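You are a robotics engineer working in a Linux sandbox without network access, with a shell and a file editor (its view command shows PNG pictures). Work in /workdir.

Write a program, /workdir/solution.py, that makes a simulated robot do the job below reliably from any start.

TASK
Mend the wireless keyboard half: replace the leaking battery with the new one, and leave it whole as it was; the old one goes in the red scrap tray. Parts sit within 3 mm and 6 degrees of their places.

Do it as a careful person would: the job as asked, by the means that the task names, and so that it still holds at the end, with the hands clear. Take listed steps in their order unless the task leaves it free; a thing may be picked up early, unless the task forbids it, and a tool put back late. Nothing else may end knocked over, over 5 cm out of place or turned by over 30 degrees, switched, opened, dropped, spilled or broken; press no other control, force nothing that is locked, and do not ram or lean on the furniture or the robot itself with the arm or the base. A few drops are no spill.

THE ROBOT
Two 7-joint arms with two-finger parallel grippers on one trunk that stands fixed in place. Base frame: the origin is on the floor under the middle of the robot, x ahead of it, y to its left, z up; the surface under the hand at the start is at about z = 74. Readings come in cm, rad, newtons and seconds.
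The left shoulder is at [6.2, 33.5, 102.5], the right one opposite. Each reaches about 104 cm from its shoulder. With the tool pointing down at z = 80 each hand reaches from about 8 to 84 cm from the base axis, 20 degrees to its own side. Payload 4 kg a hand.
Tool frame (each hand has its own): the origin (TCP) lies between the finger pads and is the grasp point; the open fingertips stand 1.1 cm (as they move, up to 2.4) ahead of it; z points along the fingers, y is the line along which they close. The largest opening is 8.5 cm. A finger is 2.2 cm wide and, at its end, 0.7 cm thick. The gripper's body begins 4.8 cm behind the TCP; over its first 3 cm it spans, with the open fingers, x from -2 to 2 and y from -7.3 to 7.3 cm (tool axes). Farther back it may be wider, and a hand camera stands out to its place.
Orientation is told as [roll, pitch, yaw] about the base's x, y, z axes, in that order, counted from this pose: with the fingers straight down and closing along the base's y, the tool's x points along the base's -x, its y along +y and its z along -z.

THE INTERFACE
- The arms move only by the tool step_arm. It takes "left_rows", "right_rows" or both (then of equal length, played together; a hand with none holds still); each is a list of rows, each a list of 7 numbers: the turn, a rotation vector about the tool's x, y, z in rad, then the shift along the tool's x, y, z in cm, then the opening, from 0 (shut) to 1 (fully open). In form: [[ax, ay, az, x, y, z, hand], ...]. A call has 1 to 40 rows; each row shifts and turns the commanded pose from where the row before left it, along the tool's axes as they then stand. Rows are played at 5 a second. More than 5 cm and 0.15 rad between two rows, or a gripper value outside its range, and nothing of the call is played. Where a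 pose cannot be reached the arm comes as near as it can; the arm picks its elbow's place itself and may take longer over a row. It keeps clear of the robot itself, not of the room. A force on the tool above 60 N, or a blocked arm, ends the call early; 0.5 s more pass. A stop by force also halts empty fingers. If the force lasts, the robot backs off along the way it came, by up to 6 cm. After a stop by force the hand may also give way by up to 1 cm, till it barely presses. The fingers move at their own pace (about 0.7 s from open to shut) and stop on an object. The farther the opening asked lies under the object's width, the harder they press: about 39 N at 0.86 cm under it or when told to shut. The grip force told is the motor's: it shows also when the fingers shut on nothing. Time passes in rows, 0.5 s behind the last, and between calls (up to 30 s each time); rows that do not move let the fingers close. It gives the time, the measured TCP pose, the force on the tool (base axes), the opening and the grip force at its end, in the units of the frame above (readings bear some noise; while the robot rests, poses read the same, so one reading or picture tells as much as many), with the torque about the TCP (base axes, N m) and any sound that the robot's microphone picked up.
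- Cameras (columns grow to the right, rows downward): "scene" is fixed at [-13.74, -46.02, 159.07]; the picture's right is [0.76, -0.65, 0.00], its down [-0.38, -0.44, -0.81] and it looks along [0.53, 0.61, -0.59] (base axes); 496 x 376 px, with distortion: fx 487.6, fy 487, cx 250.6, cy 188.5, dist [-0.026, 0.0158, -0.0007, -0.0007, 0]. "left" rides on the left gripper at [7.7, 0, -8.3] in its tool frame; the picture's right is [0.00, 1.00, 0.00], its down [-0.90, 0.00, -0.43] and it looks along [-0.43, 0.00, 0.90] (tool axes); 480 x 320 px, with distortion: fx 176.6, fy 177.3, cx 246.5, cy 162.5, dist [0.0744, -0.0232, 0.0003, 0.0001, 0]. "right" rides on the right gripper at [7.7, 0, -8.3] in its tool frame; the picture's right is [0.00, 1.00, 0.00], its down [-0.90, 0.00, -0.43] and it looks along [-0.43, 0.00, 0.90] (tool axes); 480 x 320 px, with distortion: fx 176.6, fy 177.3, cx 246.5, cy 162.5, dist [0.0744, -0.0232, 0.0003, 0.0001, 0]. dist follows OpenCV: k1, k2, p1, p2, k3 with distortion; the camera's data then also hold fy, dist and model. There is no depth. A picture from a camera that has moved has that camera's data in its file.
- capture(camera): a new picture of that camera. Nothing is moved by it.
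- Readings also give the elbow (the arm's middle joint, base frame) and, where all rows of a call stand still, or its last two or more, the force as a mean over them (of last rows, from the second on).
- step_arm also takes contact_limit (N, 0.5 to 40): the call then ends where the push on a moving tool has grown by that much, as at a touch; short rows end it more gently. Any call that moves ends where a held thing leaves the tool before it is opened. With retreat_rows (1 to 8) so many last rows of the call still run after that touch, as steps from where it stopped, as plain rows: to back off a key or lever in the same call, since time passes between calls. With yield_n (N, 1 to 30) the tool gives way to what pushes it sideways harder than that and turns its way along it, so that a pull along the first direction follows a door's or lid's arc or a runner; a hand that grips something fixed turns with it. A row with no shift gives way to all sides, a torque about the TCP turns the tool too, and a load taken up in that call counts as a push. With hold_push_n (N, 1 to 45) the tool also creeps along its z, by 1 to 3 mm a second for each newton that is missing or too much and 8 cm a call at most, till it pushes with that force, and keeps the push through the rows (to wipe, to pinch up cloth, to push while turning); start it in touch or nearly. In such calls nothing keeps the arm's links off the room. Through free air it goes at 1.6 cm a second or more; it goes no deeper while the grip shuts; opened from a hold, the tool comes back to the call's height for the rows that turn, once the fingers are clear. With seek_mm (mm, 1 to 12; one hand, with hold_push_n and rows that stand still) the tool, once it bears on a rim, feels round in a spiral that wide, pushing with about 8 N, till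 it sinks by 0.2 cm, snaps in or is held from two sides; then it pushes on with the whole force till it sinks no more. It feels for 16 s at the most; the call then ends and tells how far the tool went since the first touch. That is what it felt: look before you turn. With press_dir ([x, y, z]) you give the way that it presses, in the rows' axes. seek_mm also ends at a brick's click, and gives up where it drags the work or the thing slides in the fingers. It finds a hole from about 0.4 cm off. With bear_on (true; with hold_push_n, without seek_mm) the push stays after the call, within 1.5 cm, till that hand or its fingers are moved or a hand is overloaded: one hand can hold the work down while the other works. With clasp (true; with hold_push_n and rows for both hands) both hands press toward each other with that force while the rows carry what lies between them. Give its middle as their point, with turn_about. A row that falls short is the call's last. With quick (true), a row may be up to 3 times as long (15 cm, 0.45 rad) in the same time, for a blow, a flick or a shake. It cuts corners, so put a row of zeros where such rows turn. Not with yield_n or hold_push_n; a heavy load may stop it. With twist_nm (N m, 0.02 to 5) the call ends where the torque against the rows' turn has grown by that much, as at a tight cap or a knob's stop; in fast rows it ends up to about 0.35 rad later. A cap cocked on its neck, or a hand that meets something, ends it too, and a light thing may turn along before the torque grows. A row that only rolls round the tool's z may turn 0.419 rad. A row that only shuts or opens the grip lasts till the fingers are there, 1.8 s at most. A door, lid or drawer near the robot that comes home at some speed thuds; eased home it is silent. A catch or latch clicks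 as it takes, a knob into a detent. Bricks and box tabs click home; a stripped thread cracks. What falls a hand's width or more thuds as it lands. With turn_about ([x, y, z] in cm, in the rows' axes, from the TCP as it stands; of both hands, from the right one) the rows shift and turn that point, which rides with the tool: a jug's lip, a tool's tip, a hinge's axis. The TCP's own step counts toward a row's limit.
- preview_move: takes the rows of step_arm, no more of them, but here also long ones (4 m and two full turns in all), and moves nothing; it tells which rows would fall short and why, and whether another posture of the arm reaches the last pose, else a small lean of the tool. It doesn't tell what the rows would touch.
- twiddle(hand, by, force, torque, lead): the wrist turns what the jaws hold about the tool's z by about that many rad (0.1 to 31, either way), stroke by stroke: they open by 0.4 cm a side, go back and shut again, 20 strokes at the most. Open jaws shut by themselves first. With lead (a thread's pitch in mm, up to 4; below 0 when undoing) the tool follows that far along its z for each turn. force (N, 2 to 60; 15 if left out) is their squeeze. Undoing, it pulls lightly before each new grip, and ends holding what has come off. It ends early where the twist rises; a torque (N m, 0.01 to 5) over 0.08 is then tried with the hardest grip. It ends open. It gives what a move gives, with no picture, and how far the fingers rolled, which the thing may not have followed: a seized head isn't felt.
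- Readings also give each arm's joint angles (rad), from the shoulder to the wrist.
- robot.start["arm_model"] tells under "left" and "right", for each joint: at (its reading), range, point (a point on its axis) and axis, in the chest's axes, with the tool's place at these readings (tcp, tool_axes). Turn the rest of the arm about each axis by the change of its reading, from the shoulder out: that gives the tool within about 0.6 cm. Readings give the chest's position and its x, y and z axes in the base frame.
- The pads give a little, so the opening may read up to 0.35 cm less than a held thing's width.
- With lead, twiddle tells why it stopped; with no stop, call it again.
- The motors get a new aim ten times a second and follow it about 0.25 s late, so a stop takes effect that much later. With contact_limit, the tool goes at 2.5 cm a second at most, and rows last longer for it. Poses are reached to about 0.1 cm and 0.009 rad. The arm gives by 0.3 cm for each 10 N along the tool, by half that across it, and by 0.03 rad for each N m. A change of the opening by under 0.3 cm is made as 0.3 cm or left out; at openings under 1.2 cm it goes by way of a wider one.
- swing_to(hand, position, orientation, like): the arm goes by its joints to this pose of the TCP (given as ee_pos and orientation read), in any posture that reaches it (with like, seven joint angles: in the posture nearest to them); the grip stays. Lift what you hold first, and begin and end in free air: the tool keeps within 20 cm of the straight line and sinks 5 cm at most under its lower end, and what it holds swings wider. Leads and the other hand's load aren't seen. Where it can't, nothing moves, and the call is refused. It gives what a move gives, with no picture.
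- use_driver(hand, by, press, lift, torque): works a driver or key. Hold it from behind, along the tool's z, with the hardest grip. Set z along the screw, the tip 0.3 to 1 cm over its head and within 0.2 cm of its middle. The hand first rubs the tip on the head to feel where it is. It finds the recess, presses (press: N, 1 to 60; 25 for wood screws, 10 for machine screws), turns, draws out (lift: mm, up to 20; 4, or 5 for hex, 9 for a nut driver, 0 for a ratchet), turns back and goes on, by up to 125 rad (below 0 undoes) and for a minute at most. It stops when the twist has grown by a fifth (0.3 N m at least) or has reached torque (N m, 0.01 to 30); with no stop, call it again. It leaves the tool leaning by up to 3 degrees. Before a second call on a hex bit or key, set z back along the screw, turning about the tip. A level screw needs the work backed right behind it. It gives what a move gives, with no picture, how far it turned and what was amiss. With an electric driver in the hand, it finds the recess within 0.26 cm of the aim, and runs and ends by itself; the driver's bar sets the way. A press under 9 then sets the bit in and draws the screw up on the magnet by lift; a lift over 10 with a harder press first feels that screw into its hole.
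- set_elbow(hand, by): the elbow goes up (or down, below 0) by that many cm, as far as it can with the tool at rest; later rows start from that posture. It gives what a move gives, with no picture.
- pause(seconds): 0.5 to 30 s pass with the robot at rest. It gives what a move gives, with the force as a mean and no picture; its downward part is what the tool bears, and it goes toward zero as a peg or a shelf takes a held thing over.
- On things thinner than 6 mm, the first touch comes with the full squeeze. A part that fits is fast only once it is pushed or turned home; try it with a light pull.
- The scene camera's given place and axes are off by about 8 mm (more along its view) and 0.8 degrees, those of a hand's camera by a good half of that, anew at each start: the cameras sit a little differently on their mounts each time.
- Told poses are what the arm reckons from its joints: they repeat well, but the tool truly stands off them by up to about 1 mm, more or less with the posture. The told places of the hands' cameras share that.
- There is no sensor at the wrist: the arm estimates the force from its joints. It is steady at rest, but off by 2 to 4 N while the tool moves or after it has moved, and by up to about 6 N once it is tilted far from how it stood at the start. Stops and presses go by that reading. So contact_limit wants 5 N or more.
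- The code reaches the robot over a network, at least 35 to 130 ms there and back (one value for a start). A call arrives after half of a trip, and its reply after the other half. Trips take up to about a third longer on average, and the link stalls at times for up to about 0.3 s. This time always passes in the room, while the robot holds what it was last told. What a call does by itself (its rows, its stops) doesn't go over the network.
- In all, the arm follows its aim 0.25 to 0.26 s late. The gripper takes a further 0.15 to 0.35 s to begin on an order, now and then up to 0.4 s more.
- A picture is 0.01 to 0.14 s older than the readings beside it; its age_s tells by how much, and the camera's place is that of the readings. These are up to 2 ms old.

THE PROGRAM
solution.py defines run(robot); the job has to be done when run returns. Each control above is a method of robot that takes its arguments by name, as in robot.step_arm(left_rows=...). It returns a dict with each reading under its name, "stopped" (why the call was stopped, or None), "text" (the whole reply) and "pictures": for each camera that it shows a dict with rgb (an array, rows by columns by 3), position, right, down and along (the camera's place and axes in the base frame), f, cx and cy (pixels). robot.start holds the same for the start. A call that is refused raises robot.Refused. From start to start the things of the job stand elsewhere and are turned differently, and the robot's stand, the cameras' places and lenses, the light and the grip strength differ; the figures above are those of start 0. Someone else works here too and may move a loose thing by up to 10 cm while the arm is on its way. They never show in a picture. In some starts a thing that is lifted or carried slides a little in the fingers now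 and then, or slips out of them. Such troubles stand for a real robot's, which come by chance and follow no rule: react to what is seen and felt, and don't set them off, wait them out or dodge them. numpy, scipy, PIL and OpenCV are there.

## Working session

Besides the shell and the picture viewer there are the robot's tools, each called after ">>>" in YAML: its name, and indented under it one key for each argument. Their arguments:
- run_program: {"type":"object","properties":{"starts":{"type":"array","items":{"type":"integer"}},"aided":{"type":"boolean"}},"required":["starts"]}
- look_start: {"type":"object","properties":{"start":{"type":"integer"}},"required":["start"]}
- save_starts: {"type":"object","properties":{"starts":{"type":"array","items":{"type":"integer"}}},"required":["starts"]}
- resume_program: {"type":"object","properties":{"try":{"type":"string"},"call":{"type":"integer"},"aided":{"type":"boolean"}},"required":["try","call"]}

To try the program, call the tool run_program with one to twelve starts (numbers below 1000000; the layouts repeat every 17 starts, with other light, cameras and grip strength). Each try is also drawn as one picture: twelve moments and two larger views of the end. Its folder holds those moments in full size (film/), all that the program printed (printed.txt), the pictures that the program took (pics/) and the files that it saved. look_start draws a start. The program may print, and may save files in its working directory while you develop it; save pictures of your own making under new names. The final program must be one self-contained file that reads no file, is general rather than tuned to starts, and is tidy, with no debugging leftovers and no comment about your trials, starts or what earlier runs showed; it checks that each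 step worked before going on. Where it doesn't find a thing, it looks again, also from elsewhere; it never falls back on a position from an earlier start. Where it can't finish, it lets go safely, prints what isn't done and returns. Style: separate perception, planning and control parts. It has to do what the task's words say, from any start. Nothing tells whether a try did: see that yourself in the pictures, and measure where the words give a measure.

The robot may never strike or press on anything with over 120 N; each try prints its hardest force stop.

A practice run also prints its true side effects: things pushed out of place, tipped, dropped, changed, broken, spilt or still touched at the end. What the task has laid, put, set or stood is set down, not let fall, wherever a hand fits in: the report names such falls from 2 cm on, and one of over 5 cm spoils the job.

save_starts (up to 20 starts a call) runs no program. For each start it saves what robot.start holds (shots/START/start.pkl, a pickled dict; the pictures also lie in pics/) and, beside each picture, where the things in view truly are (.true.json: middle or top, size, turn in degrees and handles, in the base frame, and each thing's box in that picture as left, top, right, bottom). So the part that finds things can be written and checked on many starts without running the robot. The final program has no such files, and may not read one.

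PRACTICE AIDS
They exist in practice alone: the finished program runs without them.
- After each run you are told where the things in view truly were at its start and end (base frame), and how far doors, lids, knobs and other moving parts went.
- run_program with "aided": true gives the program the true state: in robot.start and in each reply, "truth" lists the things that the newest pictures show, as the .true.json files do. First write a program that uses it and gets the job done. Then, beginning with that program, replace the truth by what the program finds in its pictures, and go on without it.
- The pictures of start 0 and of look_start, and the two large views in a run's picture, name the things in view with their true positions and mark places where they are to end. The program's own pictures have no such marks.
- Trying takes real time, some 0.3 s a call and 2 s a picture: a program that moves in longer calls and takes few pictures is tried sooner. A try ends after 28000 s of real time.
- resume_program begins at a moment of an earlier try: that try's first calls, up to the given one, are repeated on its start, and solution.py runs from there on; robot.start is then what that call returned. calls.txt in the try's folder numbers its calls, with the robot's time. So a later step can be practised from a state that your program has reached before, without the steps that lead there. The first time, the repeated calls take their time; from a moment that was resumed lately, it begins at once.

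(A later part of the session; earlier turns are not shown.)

>>> run_program:
  starts: [111,114,115,116,117,118,119,120,121,122,123,124]
  aided: true

```text
start 111: the program ran to its end; ended at 426 s after 288 calls; force stops 0; side effects: none; picture: runs/025_start111/film.png
truly, at the start (base frame, cm): wireless keyboard half middle [44.7, 26.9, 75.5], turned -93.0 degrees; new battery middle [48.2, 44.5, 74.5], turned 92.0 degrees; controller guard middle [44.4, 21.3, 77.1], turned -93.0 degrees; red scrap tray top [50.0, 10.0, 74.4], turned -90.0 degrees; red scrap tray middle [50.0, 10.0, 75.2], turned -90.0 degrees; macro pad board middle [41.8, -12.0, 76.4], turned -89.0 degrees; board rest middle [46.5, -12.0, 74.7], turned -90.0 degrees; four-key switch plate middle [51.2, -12.0, 75.7], turned -91.0 degrees; battery leaflet middle [66.3, 28.4, 87.3], turned -89.0 degrees
truly, at the end (base frame, cm): wireless keyboard half middle [44.7, 26.9, 75.5], turned -93.0 degrees; controller guard middle [44.5, 21.3, 77.1], turned -93.0 degrees; leaking battery middle [49.9, 10.1, 74.9], turned -90.0 degrees; red scrap tray top [50.0, 10.0, 74.4], turned -90.0 degrees; red scrap tray middle [50.0, 10.0, 75.2], turned -90.0 degrees; macro pad leaflet middle [68.7, -30.5, 87.3], turned -90.0 degrees; battery leaflet middle [66.3, 28.4, 87.3], turned -89.0 degrees; macro pad base middle [50.0, -32.5, 75.7], turned -90.0 degrees; four-key switch plate middle [51.2, -12.0, 75.7], turned -91.0 degrees; board rest middle [46.5, -12.0, 74.7], turned -90.0 degrees; macro pad board middle [41.8, -12.0, 76.4], turned -89.0 degrees
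The battery is replaced and the keyboard is whole.

start 114: the program ran to its end; ended at 252 s after 177 calls; force stops 0; side effects: none; picture: runs/025_start114/film.png
truly, at the start (base frame, cm): wireless keyboard half middle [65.4, 33.7, 75.5], turned -100.0 degrees; new battery middle [64.0, 48.5, 74.5], turned -141.0 degrees; controller guard middle [64.4, 28.2, 77.1], turned -100.0 degrees; red scrap tray top [65.0, 15.0, 74.4], turned -90.0 degrees; macro pad board middle [56.8, -7.0, 76.4], turned -89.0 degrees; board rest middle [61.5, -7.0, 74.7], turned -90.0 degrees; four-key switch plate middle [66.2, -7.0, 75.7], turned -91.0 degrees; red scrap tray middle [65.0, 15.0, 75.2], turned -90.0 degrees; battery leaflet middle [83.8, 33.1, 87.3], turned -90.0 degrees
truly, at the end (base frame, cm): wireless keyboard half middle [65.4, 33.7, 75.5], turned -100.0 degrees; controller guard middle [64.4, 28.2, 77.1], turned -100.0 degrees; leaking battery middle [64.7, 15.1, 74.9], turned -90.0 degrees; red scrap tray top [65.0, 15.0, 74.4], turned -90.0 degrees; red scrap tray middle [65.0, 15.0, 75.2], turned -90.0 degrees; battery leaflet middle [83.8, 33.1, 87.3], turned -90.0 degrees; macro pad base middle [65.0, -27.5, 75.7], turned -90.0 degrees; four-key switch plate middle [66.2, -7.0, 75.7], turned -91.0 degrees; board rest middle [61.5, -7.0, 74.7], turned -90.0 degrees; macro pad leaflet middle [83.7, -25.5, 87.3], turned -90.0 degrees; macro pad board middle [56.8, -7.0, 76.4], turned -89.0 degrees
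The battery is replaced and the keyboard is whole.

start 115: the program ran to its end; ended at 256 s after 173 calls; force stops 0; side effects: none; picture: runs/025_start115/film.png
truly, at the start (base frame, cm): wireless keyboard half middle [49.8, 33.2, 75.5], turned -126.0 degrees; new battery middle [54.4, 50.4, 74.5], turned 86.0 degrees; controller guard middle [46.5, 28.7, 77.1], turned -126.0 degrees; red scrap tray top [55.0, 15.0, 74.4], turned -90.0 degrees; macro pad board middle [46.8, -7.0, 76.4], turned -89.0 degrees; board rest middle [51.5, -7.0, 74.7], turned -90.0 degrees; four-key switch plate middle [56.2, -7.0, 75.7], turned -91.0 degrees; red scrap tray middle [55.0, 15.0, 75.2], turned -90.0 degrees; battery leaflet middle [72.2, 32.6, 87.3], turned -89.0 degrees
truly, at the end (base frame, cm): wireless keyboard half middle [49.8, 33.2, 75.5], turned -126.0 degrees; controller guard middle [46.5, 28.7, 77.1], turned -126.0 degrees; leaking battery middle [55.0, 14.9, 74.9], turned 180.0 degrees; red scrap tray top [55.0, 15.0, 74.4], turned -90.0 degrees; red scrap tray middle [55.0, 15.0, 75.2], turned -90.0 degrees; battery leaflet middle [72.2, 32.6, 87.3], turned -89.0 degrees; macro pad leaflet middle [73.7, -25.5, 87.3], turned -90.0 degrees; macro pad base middle [55.0, -27.5, 75.7], turned -90.0 degrees; macro pad board middle [46.8, -7.0, 76.4], turned -89.0 degrees; board rest middle [51.5, -7.0, 74.7], turned -90.0 degrees; four-key switch plate middle [56.2, -7.0, 75.7], turned -91.0 degrees
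The battery is replaced and the keyboard is whole.

start 116: the program ran to its end; ended at 297 s after 202 calls; force stops 0; side effects: none; picture: runs/025_start116/film.png
truly, at the start (base frame, cm): wireless keyboard half middle [47.6, 23.2, 75.5], turned -96.0 degrees; new battery middle [58.1, 28.4, 74.5], turned 82.0 degrees; controller guard middle [47.1, 17.6, 77.1], turned -96.0 degrees; red scrap tray top [55.0, 5.0, 74.4], turned -90.0 degrees; macro pad board middle [46.8, -17.0, 76.4], turned -89.0 degrees; red scrap tray middle [55.0, 5.0, 75.2], turned -90.0 degrees; board rest middle [51.5, -17.0, 74.7], turned -90.0 degrees; four-key switch plate middle [56.2, -17.0, 75.7], turned -91.0 degrees
truly, at the end (base frame, cm): wireless keyboard half middle [47.6, 23.2, 75.5], turned -96.0 degrees; controller guard middle [47.0, 17.6, 77.1], turned -96.0 degrees; leaking battery middle [55.0, 5.2, 74.9], turned -90.0 degrees; red scrap tray top [55.0, 5.0, 74.4], turned -90.0 degrees; red scrap tray middle [55.0, 5.0, 75.2], turned -90.0 degrees; macro pad base middle [55.0, -37.5, 75.7], turned -90.0 degrees; battery leaflet middle [73.4, 22.0, 87.3], turned -90.0 degrees; macro pad leaflet middle [73.7, -35.5, 87.3], turned -90.0 degrees; macro pad board middle [46.8, -17.0, 76.4], turned -89.0 degrees; four-key switch plate middle [56.2, -17.0, 75.7], turned -91.0 degrees; board rest middle [51.5, -17.0, 74.7], turned -90.0 degrees
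The battery is replaced and the keyboard is whole.

start 117: the program ran to its end; ended at 296 s after 215 calls; force stops 0; side effects: none; picture: runs/025_start117/film.png
truly, at the start (base frame, cm): wireless keyboard half middle [53.3, 26.2, 75.5], turned -65.0 degrees; new battery middle [48.6, 43.9, 74.5], turned 35.0 degrees; controller guard middle [55.6, 21.1, 77.1], turned -65.0 degrees; red scrap tray top [55.0, 5.0, 74.4], turned -90.0 degrees; red scrap tray middle [55.0, 5.0, 75.2], turned -90.0 degrees; macro pad board middle [46.8, -17.0, 76.4], turned -89.0 degrees; board rest middle [51.5, -17.0, 74.7], turned -90.0 degrees; four-key switch plate middle [56.2, -17.0, 75.7], turned -91.0 degrees; battery leaflet middle [73.7, 22.5, 87.3], turned -90.0 degrees
truly, at the end (base frame, cm): wireless keyboard half middle [53.3, 26.2, 75.5], turned -65.0 degrees; controller guard middle [55.7, 21.1, 77.1], turned -65.0 degrees; leaking battery middle [54.8, 5.1, 74.9], turned -90.0 degrees; red scrap tray top [55.0, 5.0, 74.4], turned -90.0 degrees; battery leaflet middle [73.7, 22.5, 87.3], turned -90.0 degrees; red scrap tray middle [55.0, 5.0, 75.2], turned -90.0 degrees; macro pad base middle [55.0, -37.5, 75.7], turned -90.0 degrees; macro pad leaflet middle [73.7, -35.5, 87.3], turned -90.0 degrees; four-key switch plate middle [56.2, -17.0, 75.7], turned -91.0 degrees; macro pad board middle [46.8, -17.0, 76.4], turned -89.0 degrees; board rest middle [51.5, -17.0, 74.7], turned -90.0 degrees
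The battery is replaced and the keyboard is whole.

start 118: the program ran to its end; ended at 253 s after 194 calls; force stops 0; side effects: none; picture: runs/025_start118/film.png
truly, at the start (base frame, cm): wireless keyboard half middle [50.9, 22.1, 75.5], turned -118.0 degrees; new battery middle [53.8, 37.2, 74.5], turned -44.0 degrees; controller guard middle [48.3, 17.2, 77.1], turned -118.0 degrees; red scrap tray top [55.0, 5.0, 74.4], turned -90.0 degrees; macro pad board middle [46.8, -17.0, 76.4], turned -89.0 degrees; red scrap tray middle [55.0, 5.0, 75.2], turned -90.0 degrees; board rest middle [51.5, -17.0, 74.7], turned -90.0 degrees; four-key switch plate middle [56.2, -17.0, 75.7], turned -91.0 degrees; battery leaflet middle [71.8, 17.6, 87.3], turned -89.0 degrees
truly, at the end (base frame, cm): wireless keyboard half middle [50.9, 22.1, 75.5], turned -118.0 degrees; controller guard middle [48.3, 17.2, 77.1], turned -118.0 degrees; leaking battery middle [54.9, 4.8, 74.9], turned -178.0 degrees; red scrap tray top [55.0, 5.0, 74.4], turned -90.0 degrees; red scrap tray middle [55.0, 5.0, 75.2], turned -90.0 degrees; battery leaflet middle [71.8, 17.6, 87.3], turned -89.0 degrees; macro pad base middle [55.0, -37.5, 75.7], turned -90.0 degrees; macro pad leaflet middle [73.7, -35.5, 87.3], turned -90.0 degrees; macro pad board middle [46.8, -17.0, 76.4], turned -89.0 degrees; four-key switch plate middle [56.2, -17.0, 75.7], turned -91.0 degrees; board rest middle [51.5, -17.0, 74.7], turned -90.0 degrees
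The battery is replaced and the keyboard is whole.

start 119: the program ran to its end; ended at 279 s after 204 calls; force stops 0; side effects: none; picture: runs/025_start119/film.png
truly, at the start (base frame, cm): wireless keyboard half middle [54.0, 21.4, 75.5], turned -78.0 degrees; new battery middle [57.4, 43.4, 74.5], turned -102.0 degrees; controller guard middle [55.1, 15.9, 77.1], turned -78.0 degrees; red scrap tray top [55.0, 5.0, 74.4], turned -90.0 degrees; red scrap tray middle [55.0, 5.0, 75.2], turned -90.0 degrees; macro pad board middle [46.8, -17.0, 76.4], turned -89.0 degrees; battery leaflet middle [73.7, 22.5, 87.3], turned -90.0 degrees; board rest middle [51.5, -17.0, 74.7], turned -90.0 degrees; four-key switch plate middle [56.2, -17.0, 75.7], turned -91.0 degrees
truly, at the end (base frame, cm): wireless keyboard half middle [54.0, 21.4, 75.5], turned -78.0 degrees; controller guard middle [55.1, 15.9, 77.1], turned -78.0 degrees; leaking battery middle [54.6, 5.1, 74.9], turned -90.0 degrees; red scrap tray top [55.0, 5.0, 74.4], turned -90.0 degrees; red scrap tray middle [55.0, 5.0, 75.2], turned -90.0 degrees; battery leaflet middle [73.7, 22.5, 87.3], turned -90.0 degrees; macro pad leaflet middle [73.7, -35.5, 87.3], turned -90.0 degrees; macro pad base middle [55.0, -37.5, 75.7], turned -90.0 degrees; four-key switch plate middle [56.2, -17.0, 75.7], turned -91.0 degrees; board rest middle [51.5, -17.0, 74.7], turned -90.0 degrees; macro pad board middle [46.8, -17.0, 76.4], turned -89.0 degrees
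The battery is replaced and the keyboard is whole.

start 120: the program ran to its end; ended at 345 s after 245 calls; force stops 0; side effects: none; picture: runs/025_start120/film.png
truly, at the start (base frame, cm): wireless keyboard half middle [49.8, 24.7, 75.5], turned -42.0 degrees; new battery middle [43.7, 43.0, 74.5], turned -31.0 degrees; controller guard middle [54.0, 21.0, 77.1], turned -42.0 degrees; red scrap tray top [55.0, 5.0, 74.4], turned -90.0 degrees; macro pad board middle [46.8, -17.0, 76.4], turned -89.0 degrees; red scrap tray middle [55.0, 5.0, 75.2], turned -90.0 degrees; board rest middle [51.5, -17.0, 74.7], turned -90.0 degrees; four-key switch plate middle [56.2, -17.0, 75.7], turned -91.0 degrees
truly, at the end (base frame, cm): wireless keyboard half middle [49.8, 24.7, 75.5], turned -42.0 degrees; controller guard middle [54.0, 21.0, 77.1], turned -42.0 degrees; leaking battery middle [54.8, 4.8, 74.9], turned -90.0 degrees; red scrap tray top [55.0, 5.0, 74.4], turned -90.0 degrees; battery leaflet middle [73.0, 21.0, 87.3], turned -91.0 degrees; red scrap tray middle [55.0, 5.0, 75.2], turned -90.0 degrees; macro pad base middle [55.0, -37.5, 75.7], turned -90.0 degrees; macro pad leaflet middle [73.7, -35.5, 87.3], turned -90.0 degrees; macro pad board middle [46.8, -17.0, 76.4], turned -89.0 degrees; four-key switch plate middle [56.2, -17.0, 75.7], turned -91.0 degrees; board rest middle [51.5, -17.0, 74.7], turned -90.0 degrees
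The battery is replaced and the keyboard is whole.

start 121: the program ran to its end; ended at 269 s after 201 calls; force stops 0; side effects: none; picture: runs/025_start121/film.png
truly, at the start (base frame, cm): wireless keyboard half middle [52.7, 21.1, 75.5], turned -97.0 degrees; new battery middle [55.0, 40.9, 74.5], turned 10.0 degrees; controller guard middle [52.0, 15.5, 77.1], turned -97.0 degrees; red scrap tray top [60.0, 5.0, 74.4], turned -90.0 degrees; macro pad board middle [51.8, -17.0, 76.4], turned -89.0 degrees; board rest middle [56.5, -17.0, 74.7], turned -90.0 degrees; red scrap tray middle [60.0, 5.0, 75.2], turned -90.0 degrees; four-key switch plate middle [61.2, -17.0, 75.7], turned -91.0 degrees; battery leaflet middle [78.4, 26.0, 87.3], turned -89.0 degrees
truly, at the end (base frame, cm): wireless keyboard half middle [52.7, 21.1, 75.5], turned -97.0 degrees; controller guard middle [52.0, 15.5, 77.1], turned -97.0 degrees; leaking battery middle [59.8, 5.1, 74.9], turned -90.0 degrees; red scrap tray top [60.0, 5.0, 74.4], turned -90.0 degrees; red scrap tray middle [60.0, 5.0, 75.2], turned -90.0 degrees; battery leaflet middle [78.4, 26.0, 87.3], turned -89.0 degrees; macro pad base middle [60.0, -37.5, 75.7], turned -90.0 degrees; macro pad board middle [51.8, -17.0, 76.4], turned -89.0 degrees; board rest middle [56.5, -17.0, 74.7], turned -90.0 degrees; four-key switch plate middle [61.2, -17.0, 75.7], turned -91.0 degrees; macro pad leaflet middle [78.7, -35.5, 87.3], turned -90.0 degrees
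The battery is replaced and the keyboard is whole.

start 122: the program ran to its end; ended at 281 s after 201 calls; force stops 0; side effects: none; picture: runs/025_start122/film.png
truly, at the start (base frame, cm): wireless keyboard half middle [49.3, 27.0, 75.5], turned -60.0 degrees; new battery middle [55.4, 45.9, 74.5], turned 100.0 degrees; controller guard middle [52.1, 22.1, 77.1], turned -60.0 degrees; red scrap tray top [55.0, 10.0, 74.4], turned -90.0 degrees; macro pad board middle [46.8, -12.0, 76.4], turned -89.0 degrees; red scrap tray middle [55.0, 10.0, 75.2], turned -90.0 degrees; board rest middle [51.5, -12.0, 74.7], turned -90.0 degrees; four-key switch plate middle [56.2, -12.0, 75.7], turned -91.0 degrees; battery leaflet middle [71.1, 30.7, 87.3], turned -91.0 degrees
truly, at the end (base frame, cm): wireless keyboard half middle [49.3, 27.0, 75.5], turned -60.0 degrees; controller guard middle [52.1, 22.1, 77.1], turned -60.0 degrees; leaking battery middle [54.9, 10.1, 74.9], turned -90.0 degrees; red scrap tray top [55.0, 10.0, 74.4], turned -90.0 degrees; red scrap tray middle [55.0, 10.0, 75.2], turned -90.0 degrees; battery leaflet middle [71.1, 30.7, 87.3], turned -91.0 degrees; macro pad leaflet middle [73.7, -30.5, 87.3], turned -90.0 degrees; macro pad base middle [55.0, -32.5, 75.7], turned -90.0 degrees; four-key switch plate middle [56.2, -12.0, 75.7], turned -91.0 degrees; board rest middle [51.5, -12.0, 74.7], turned -90.0 degrees; macro pad board middle [46.8, -12.0, 76.4], turned -89.0 degrees
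The battery is replaced and the keyboard is whole.

start 123: the program ran to its end; ended at 228 s after 174 calls; force stops 0; side effects: none; picture: runs/025_start123/film.png
truly, at the start (base frame, cm): wireless keyboard half middle [36.4, 25.1, 75.5], turned -79.0 degrees; new battery middle [47.5, 21.1, 74.5], turned -5.0 degrees; controller guard middle [37.5, 19.6, 77.1], turned -79.0 degrees; red scrap tray top [45.0, 5.0, 74.4], turned -90.0 degrees; red scrap tray middle [45.0, 5.0, 75.2], turned -90.0 degrees; macro pad board middle [36.8, -17.0, 76.4], turned -89.0 degrees; four-key switch plate middle [46.2, -17.0, 75.7], turned -91.0 degrees; board rest middle [41.5, -17.0, 74.7], turned -90.0 degrees; battery leaflet middle [63.6, 20.0, 87.3], turned -90.0 degrees
truly, at the end (base frame, cm): wireless keyboard half middle [36.4, 25.1, 75.5], turned -79.0 degrees; controller guard middle [37.5, 19.6, 77.1], turned -79.0 degrees; leaking battery middle [45.0, 4.8, 74.9], turned -90.0 degrees; red scrap tray top [45.0, 5.0, 74.4], turned -90.0 degrees; red scrap tray middle [45.0, 5.0, 75.2], turned -90.0 degrees; macro pad leaflet middle [63.7, -35.5, 87.3], turned -90.0 degrees; battery leaflet middle [63.6, 20.0, 87.3], turned -90.0 degrees; macro pad base middle [45.0, -37.5, 75.7], turned -90.0 degrees; four-key switch plate middle [46.2, -17.0, 75.7], turned -91.0 degrees; board rest middle [41.5, -17.0, 74.7], turned -90.0 degrees; macro pad board middle [36.8, -17.0, 76.4], turned -89.0 degrees
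The battery is replaced and the keyboard is whole.

start 124: the program ran to its end; ended at 298 s after 214 calls; force stops 0; side effects: none; picture: runs/025_start124/film.png
truly, at the start (base frame, cm): wireless keyboard half middle [73.5, -9.4, 75.5], turned -143.0 degrees; new battery middle [88.2, -10.7, 74.5], turned 175.0 degrees; controller guard middle [69.0, -12.7, 77.1], turned -143.0 degrees; red scrap tray top [74.7, -26.9, 74.4], turned 40.0 degrees; macro pad board middle [49.3, -38.1, 76.4], turned -134.0 degrees; board rest middle [52.7, -41.4, 74.7], turned -135.0 degrees; four-key switch plate middle [56.0, -44.7, 75.7], turned -136.0 degrees; red scrap tray middle [74.7, -26.9, 75.2], turned 40.0 degrees
truly, at the end (base frame, cm): wireless keyboard half middle [73.5, -9.4, 75.5], turned -143.0 degrees; new battery middle [69.0, -12.7, 76.2], turned -143.0 degrees; controller guard middle [69.0, -12.7, 77.1], turned -143.0 degrees; leaking battery middle [74.6, -27.2, 74.9], turned -140.0 degrees; red scrap tray top [74.7, -26.9, 74.4], turned 40.0 degrees; red scrap tray middle [74.7, -26.9, 75.2], turned 40.0 degrees; battery leaflet middle [95.9, -28.7, 87.3], turned -135.0 degrees; macro pad board middle [49.3, -38.1, 76.4], turned -134.0 degrees; board rest middle [52.7, -41.4, 74.7], turned -135.0 degrees; four-key switch plate middle [56.0, -44.7, 75.7], turned -136.0 degrees
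The battery is replaced and the keyboard is whole.
```

```bash
cd /workdir && mkdir -p dev/bak/src_025 && cp dev/src/* dev/bak/src_025/ && cat dev/sum.sh && dev/sum.sh 025 12 150 | grep -v "CHECK new kb False"
```

```text
#!/bin/bash
# short account of the tries of one run
for d in /workdir/runs/$1*; do echo "== ${d##*/} $(grep -c feel_in $d/log.txt) seeks $(grep -c 'insert/probe' $d/log.txt) dips $(tail -1 $d/log.txt)"; grep -E "!!|SLID|CHECK.* False +(\[|False|True)" $d/log.txt | sed 's/ err \[.*SLID/ SLID/; s/  */ /g; s/, / /g' | cut -c1-${3:-125} | uniq -f2 | head -${2:-8}; done
== 025_start111 1 seeks 12 dips 288   426 END cpu 61
 58 90 !! MOVED board [53.0 18.6 75.6] -123.0 -> [53.0 18.6 75.0] -120.0 27
 84 121 CHECK board - False False
 84 121 !! TUMBLED board [-0.19 0.24 -0.07] tilt 31 true 27 15s
109 166 CHECK board - False False
109 166 !! TUMBLED board [-0.14 0.21 -0.17] tilt 31 true 27 14s
109 166 CHECK board - False False
125 202 !! MOVED board [53.0 18.6 75.0] -120.0 -> [53.1 19.0 74.7] -130.0 0
126 206 !! Setback the fingers could not get hold of the controller board
147 231 !! TUMBLED board [-0.18 0.22 0. ] tilt 0 true 0 14s
190 303 hold new [-0.29 -0.03 -0.19 2.85 0. 0.58] SLID
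256 387 !! MOVED guard [39.0 11.7 75.4] -93.0 -> [36.1 4.3 75.4] -98.0 0
== 025_start114 0 seeks 6 dips 177   252 END cpu 14
== 025_start115 0 seeks 6 dips 173   256 END cpu 25
 77 134 hold old [ 0.06 0.18 0.21 -1.69 0.17 -0.26] SLID
106 178 hold new [ 0.25 -0.04 0.11 -0.13 -0.09 0.42] SLID
== 025_start116 1 seeks 11 dips 202   297 END cpu 22
 38 73 hold guard [ 0.07 -0.01 -0.36 -0.33 -0.75 0.24] SLID
104 165 hold new [-0.21 -0.05 -0.3 1.49 -0.15 0.21] SLID
== 025_start117 1 seeks 12 dips 215   296 END cpu 14
116 170 hold new [-0. -0.03 -0.3 -0.29 -1.37 0.08] SLID
== 025_start118 0 seeks 7 dips 194   252 END cpu 14
== 025_start119 0 seeks 6 dips 204   279 END cpu 18
== 025_start120 0 seeks 7 dips 245   346 END cpu 40
126 192 !! Dropped a part slipped out of the fingers
147 217 !! TUMBLED new [-0.04 -0.02 0.05] tilt 0 true 0 7s
== 025_start121 0 seeks 6 dips 201   269 END cpu 19
== 025_start122 0 seeks 6 dips 201   281 END cpu 14
== 025_start123 0 seeks 6 dips 174   228 END cpu 12
== 025_start124 0 seeks 6 dips 214   298 END cpu 25
 72 119 hold old [-0.14 -0.03 -0.23 -2.11 -0.01 0.54] SLID
```

```bash
cd /workdir && cat dev/wrap.py && cat dev/lg.sh dev/ts.sh
```

```text
# ---------------------------------------------------------------- dev wrapper
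import pickle as _pk, sys as _sys, traceback as _tb, time as _time
np.set_printoptions(precision=2, suppress=True, linewidth=200)
_NAMES={'wireless keyboard half':KEYBOARD,'new battery':NEW_BATTERY,'red scrap tray':TRAY,'controller guard':GUARD,'controller board':BOARD,'leaking battery':OLD_BATTERY}
_SHORT={KEYBOARD:'kb',NEW_BATTERY:'new',TRAY:'tray',GUARD:'guard',BOARD:'board',OLD_BATTERY:'old',None:'-'}
class _S: pass
def _log(*a):
    _S.f.write(f'{_S.n:3d} {_S.t:5.0f} '+' '.join(str(x) for x in a)+'\n'); _S.f.flush()
def _tp(t): return pose([*t['centre'][:2],t['foot_top_z'][0]],np.radians(t['yaw'])*UP)
def _err(sh,place):
    if sh not in _S.truth: return np.r_[place[:3,3],np.degrees(lean_and_yaw(place)[0][:2]),np.degrees(lean_and_yaw(place)[1])]
    o=offset(_tp(_S.truth[sh]),place); o[5]=wrapped(o[5]*sh.symmetry)/sh.symmetry; o[3:]=np.degrees(o[3:]); o[:3]=(apply(place,sh.size[2]/2*UP)-_S.truth[sh]['centre'])@_tp(_S.truth[sh])[:3,:3]; return f"err {o} tilt {_S.truth[sh]['tilt']}"
class _Proxy:
    def __init__(s,r): s.r=r; s.start=r.start; s.Refused=r.Refused; s.note(r.start)
    def note(s,rep):
        for t in rep.get('truth') or []:
            if isinstance(t,dict) and 'centre' in t and t['name'] in _NAMES:
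                sh=_NAMES[t['name']]; o=_S.truth.get(sh)
                if o and _S.job and sh is not _S.job.held and norm(np.subtract(t['centre'],o['centre']))>0.45: _log('!! MOVED',_SHORT[sh],o['centre'],o['yaw'],'->',t['centre'],t['yaw'],t['tilt'])
                _S.truth[sh]=t
    def __getattr__(s,name):
        def call(**k):
            _S.n+=1; rep=getattr(s.r,name)(**k); s.note(rep); _S.t=rep.get('t',_S.t)
            if name=='capture': _S.data=rep['pictures'][k['camera']]; return rep
            h=k.get('hand') or ('left' if 'left_rows' in k else 'right')
            fr=[f.name for f in _tb.extract_stack()[:-1] if not f.name.startswith('_')][-3:]
            ex=[x[:120] for x in rep['text'].split('\n') if not x.startswith(('left_','right_','chest','t:','stopped','left joints allow','right joints allow'))]
            q=np.array(rep[h+'_joint angles'])
            _log('    ',name[:9],'/'.join(fr),rep[h+'_ee_pos'],round(np.degrees(rep[h+'_orientation'][2])),'F',rep[h+'_ft_force'],'w',rep[h+'_width'],'q5,7',q[[4,6]],(rep['stopped'] or '')[:70],ex or '')
            return rep
        return call
def _hook(cls,name):
    def deco(f):
        old=getattr(cls,name)
        def _w(*a,**k): return f(old,*a,**k)
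        setattr(cls,name,_w)
    return deco
@_hook(Arm,'look')
def _a(old,s):
    p=old(s); j=_S.job; p.n=_S.n
    _pk.dump(dict(_S.data,gains=s.gains,mount=s.mount,hand=tuple(p.hand[0][:2]),width=s.width,first=j.taken and j.taken.hold,hold=j.grasp and j.grasp.hold,across=j.grasp and j.grasp.across,truth={_SHORT[k]:v for k,v in _S.truth.items()},places={_SHORT[k]:v for k,v in j.world.places.items()},held=_SHORT[j.held],seated=[_SHORT[k] for k in j.world.lodgers(KEYBOARD)],tumbled=[_SHORT[k] for k in j.world.tumbled],level=j.world.bench.level,frame=j.world.bench.frame,depth=j.world.bench.depth),open(f'p{_S.n:03d}.pkl','wb')); return p
@_hook(World,'locate')
def _b(old,s,p,sh,*a,**k):
    t=_time.process_time(); r=old(s,p,sh,*a,**k); _log('  see',_SHORT[sh],_err(sh,s.places[sh]) if r else 'NOT FOUND','loose'*(sh in s.tumbled),f'{_time.process_time()-t:.1f}s'); return r
@_hook(World,'locate_tumbled')
def _bt(old,s,ps,sh,m):
    t=_time.process_time(); _pk.dump(dict(pics=[p.n for p in ps],part=_SHORT[sh],middle=m,seen=s.bench.seen.astype(np.uint8)),open(f't{_S.n:03d}.pkl','wb')); r=old(s,ps,sh,m); P=s.places[sh]; T=_S.truth.get(sh)
    _log('!! TUMBLED',_SHORT[sh],(f"{sh.corners(P).mean(0)-(T['centre'] if T else 0)} tilt {np.degrees(tilt(P)):.0f} true {T and T['tilt']}") if r else 'NOT FOUND',f'{_time.process_time()-t:.0f}s'); return r
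@_hook(World,'lies_in')
def _c(old,s,part,host):
    r=old(s,part,host)
    if _sys._getframe(2).f_code.co_name=='locate': return r
    _log('CHECK',_SHORT[part],_SHORT[host],r,offset(s.seat(part),s.places[part]) if host is KEYBOARD else '',offset(_tp(_S.truth[KEYBOARD])@pose((5.6,0,part.seat)),_tp(_S.truth[part])) if host is KEYBOARD and part in _S.truth else '',_S.job.arm.clicked); return r
@_hook(Job,'measure_hold')
def _d(old,s):
    h=s.grasp.hold; old(s); o=offset(inv(h),inv(s.grasp.hold)); o[3:]=np.degrees(o[3:]); w=s.world
    m=offset(w.seat(s.held),w.places[s.held]); m[3:]=np.degrees(m[3:])
    _log('  hold' if abs(o).max()>1e-6 else '!! hold unmeasured',_SHORT[s.held],o,_err(s.held,w.places[s.held]) if _S.truth else '',f'seat {m}' if norm(m[:2])<1 else '','SLID'*int(norm(o[:3])>0.25))
@_hook(Job,'get_ready')
def _e(old,s):
    _S.job=s; old(s); b=s.world.bench; _log('READY',s.arm.hand,'mount',offset(np.eye(4),s.arm.mount)*[1,1,1,57,57,57],'level',round(b.level,2),b.frame[:2,3],round(np.degrees(lean_and_yaw(b.frame)[1]),1),round(b.depth,1),_err(KEYBOARD,s.world.places[KEYBOARD]))
@_hook(Job,'bring')
def _f(old,s,part,host):
    _log('STEP',_SHORT[part],_SHORT[host]); return old(s,part,host)
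@_hook(Planner,'grasp')
def _g(old,s,part,host):
    g,f=old(s,part,host); _log('  grasp',_SHORT[part],'lean',round(np.degrees(g.lean)),'axis',g.closing_axis,'stance',round(np.degrees(tilt(g.stance))),'tool',round(np.degrees(tilt(s.world.places[part]@g.hold@FINGERS_DOWN))),'gap',g.gap,'final',f); return g,f
def _init(s,*a): Exception.__init__(s,*a); _log('!!',type(s).__name__,*a)
Setback.__init__=_init; Unfinished.__init__=_init
_run=run
def run(robot):
    _S.f=open('log.txt','w'); _S.n=0; _S.t=0; _S.truth={}; _S.job=None
    try: _run(_Proxy(robot))
    except Exception: _log('!! CRASH',_tb.format_exc()[-1500:]); print('CRASH')
    _log('END cpu',round(_time.process_time()))
#!/bin/bash
awk -v a=$2 -v b=$3 '$1>=a && $1<=b' /workdir/runs/$1/log.txt | grep -vE "${4:-see kb}" | sed 's/q5,7 \[[^]]*\] *//; s/step_arm //; s/stopped in row \([0-9]*\) ([a-z]* hand): the force on the tool changed.*much /TOUCH/; s/  */ /g; s/, / /g' | cut -c1-${5:-165}
#!/bin/bash
# compact account of tumbles
grep -E "!!|grasp |STEP|elbow/swing|leant" /workdir/runs/$1/log.txt | grep -v unmeasured | awk -v a=${2:-0} -v b=${3:-9999} '$1>=a&&$1<=b{$2="";print}' | sed -E 's/swing_to.*/SWING/; s/!! //; s/TUMBLED/T/; s/grasp [a-z]* lean ([0-9]*) axis (.) stance ([0-9]*) tool ([0-9]*) gap 0.([0-9]*) final (.).*/g\4\/\1 a\2>\3 \5\6/; s/Setback (the )?//; s/(leaking|new) battery|controller board/X/; s/ [0-9]+s$//; s/Dropped injected/DROP/; s/tilt ([0-9]+) true /\1:/; s/MOVED ([a-z]+).*/MV \1/; s/([0-9]\.[0-9])[0-9]/\1/g; s/\[ /[/; s/  */ /g' | cut -c1-70 | uniq -f1 | tr '\n' ';'; echo
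```

```bash
cd /workdir && dev/lg.sh 025_start111 36 62 "see kb" 220; cat dev/c.py | head -40; ls runs/025_start111/film runs/025_start111/pics | head -60
```

```text
 36 64 bring/put/probe [38.88 11.79 77.57] 177 F [-0.6 -1.4 0.2] w 4.59 stopped in row 12 (left hand): the force on the tool changed by as muc 
 37 65 bring/put/probe [38.88 11.78 77.57] 177 F [-0.5 -1.7 0.1] w 4.59 TOUCH
 38 67 put/let_go/set_opening [38.88 11.78 77.57] 177 F [-0.5 -1.7 -0.2] w 5.91 
 39 68 put/let_go/move [38.85 11.77 80.26] 177 F [-0.7 -0.9 -0.9] w 5.91 
 40 68 see guard err [-0.21 -0.11 0.03 -0. -0. 0.18] tilt 0 0.1s
 40 68 CHECK guard - True False
 40 68 CHECK guard - True False
 40 68 STEP board -
 40 68 grasp board lean 0 axis 0 stance 0 tool 0 gap 0.65 final False
 41 70 travel/rise/move [38.83 11.77 83.3] 177 F [0.0 -1.5 -0.4] w 5.91 
 42 71 approach/travel/follow [44.27 21.5 83.31] 178 F [0.0 -0.5 -0.6] w 5.91 
 43 73 pick/approach/set_opening [44.27 21.49 83.31] 178 F [0.0 -0.8 -0.5] w 4.32 
 44 73 grasp board lean 0 axis 0 stance 0 tool 0 gap 0.65 final False
 45 74 pick/grip/probe [44.19 21.45 80.91] 178 F [-0.1 -1.4 0.0] w 4.32 
 47 76 pick/grip/probe [44.31 21.48 79.35] 178 F [-0.2 -0.6 -0.1] w 4.32 
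 48 78 pick/grip/set_opening [44.29 21.4 79.37] 177 F [0.1 -2.8 1.1] w 3.0 ['heard: pop']
 49 79 pick/rise/move [44.31 21.45 80.85] 177 F [-0.9 -0.4 0.2] w 3.0 
 50 79 hold board [-0.06 -0.02 -0.02 -0.82 0.15 -0.19] err [-0.17 -0.19 0. -1.04 0.19 0.08] tilt 0 seat [-0.11 -0. 1.47 -0.82 0.26 -0.18] 
 51 81 carry/travel/follow [49.02 19.98 80.82] 161 F [-0.6 -1.6 -0.7] w 3.0 
 52 82 set_elbow carry/travel/follow [49.05 19.96 80.82] 160 F [-0.9 -1.5 -0.8] w 3.0 
 53 84 carry/travel/follow [52.87 18.73 80.91] 147 F [0.4 -0.5 0.3] w 3.0 
 54 84 hold board [ 0.08 -0.01 0.08 0.15 -0.71 0.44] err [-0.08 -0.17 0.15 -0.49 -0.92 0.27] tilt 0 
 55 86 bring/put/probe [52.87 18.7 78.09] 147 F [0.2 -1.7 0.4] w 3.0 
 56 88 bring/put/probe [52.89 18.7 77.71] 147 F [-1.7 -1.2 0.7] w 3.0 TOUCH
 57 90 bring/put/probe [52.85 18.7 77.73] 147 F [-1.5 -1.5 0.8] w 3.0 TOUCH
 58 90 !! MOVED board [53.0 18.6 75.6] -123.0 -> [53.0 18.6 75.0] -120.0 27
 58 91 put/let_go/set_opening [52.85 18.69 77.73] 147 F [-1.3 -1.7 0.6] w 4.29 
 59 92 put/let_go/move [52.82 18.69 79.69] 147 F [-0.6 -0.9 0.0] w 4.29 
 60 92 see board NOT FOUND loose 0.3s
 61 94 travel/rise/move [52.9 18.67 82.53] 147 F [-2.1 -0.9 -1.4] w 4.29 
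 62 96 find_tumbled/travel/follow [50.42 20.08 83.19] 123 F [-0.7 -1.2 -0.1] w 4.29 
exec(open('/workdir/dev/lib.py').read())
A=[]
for a in sys.argv[1:]:
    f,n=a.rsplit(':',1); d,p=load(f); sh=SH[n]
    P=d['places'][n] if n not in d['truth'] else tp(d['truth'][n])
    u=p.project(apply(P,np.vstack([block_points(b,99) for b in sh.boxes]))); c=(u.max(0)+u.min(0))/2; r=np.ptp(u,axis=0).max()*1.1
    A.append(tile(p,c,r,280))
save(A)
runs/025_start111/film:
00_0s.png
01_31s.png
02_48s.png
03_73s.png
04_90s.png
05_113s.png
06_146s.png
07_193s.png
08_228s.png
09_292s.png
10_345s.png
11_426s.png

runs/025_start111/pics:
000_left.json
000_left.png
000_right.json
000_right.png
000_scene.json
000_scene.png
006_left.json
006_left.png
010_left.json
010_left.png
014_left.json
014_left.png
019_left.json
019_left.png
025_left.json
025_left.png
033_left.json
033_left.png
035_left.json
035_left.png
040_left.json
040_left.png
042_left.json
042_left.png
050_left.json
050_left.png
055_left.json
055_left.png
057_left.json
057_left.png
062_left.json
062_left.png
067_left.json
067_left.png
074_left.json
074_left.png
083_left.json
083_left.png
087_left.json
087_left.png
098_left.json
098_left.png
103_left.json
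103_left.png
114_left.json
```

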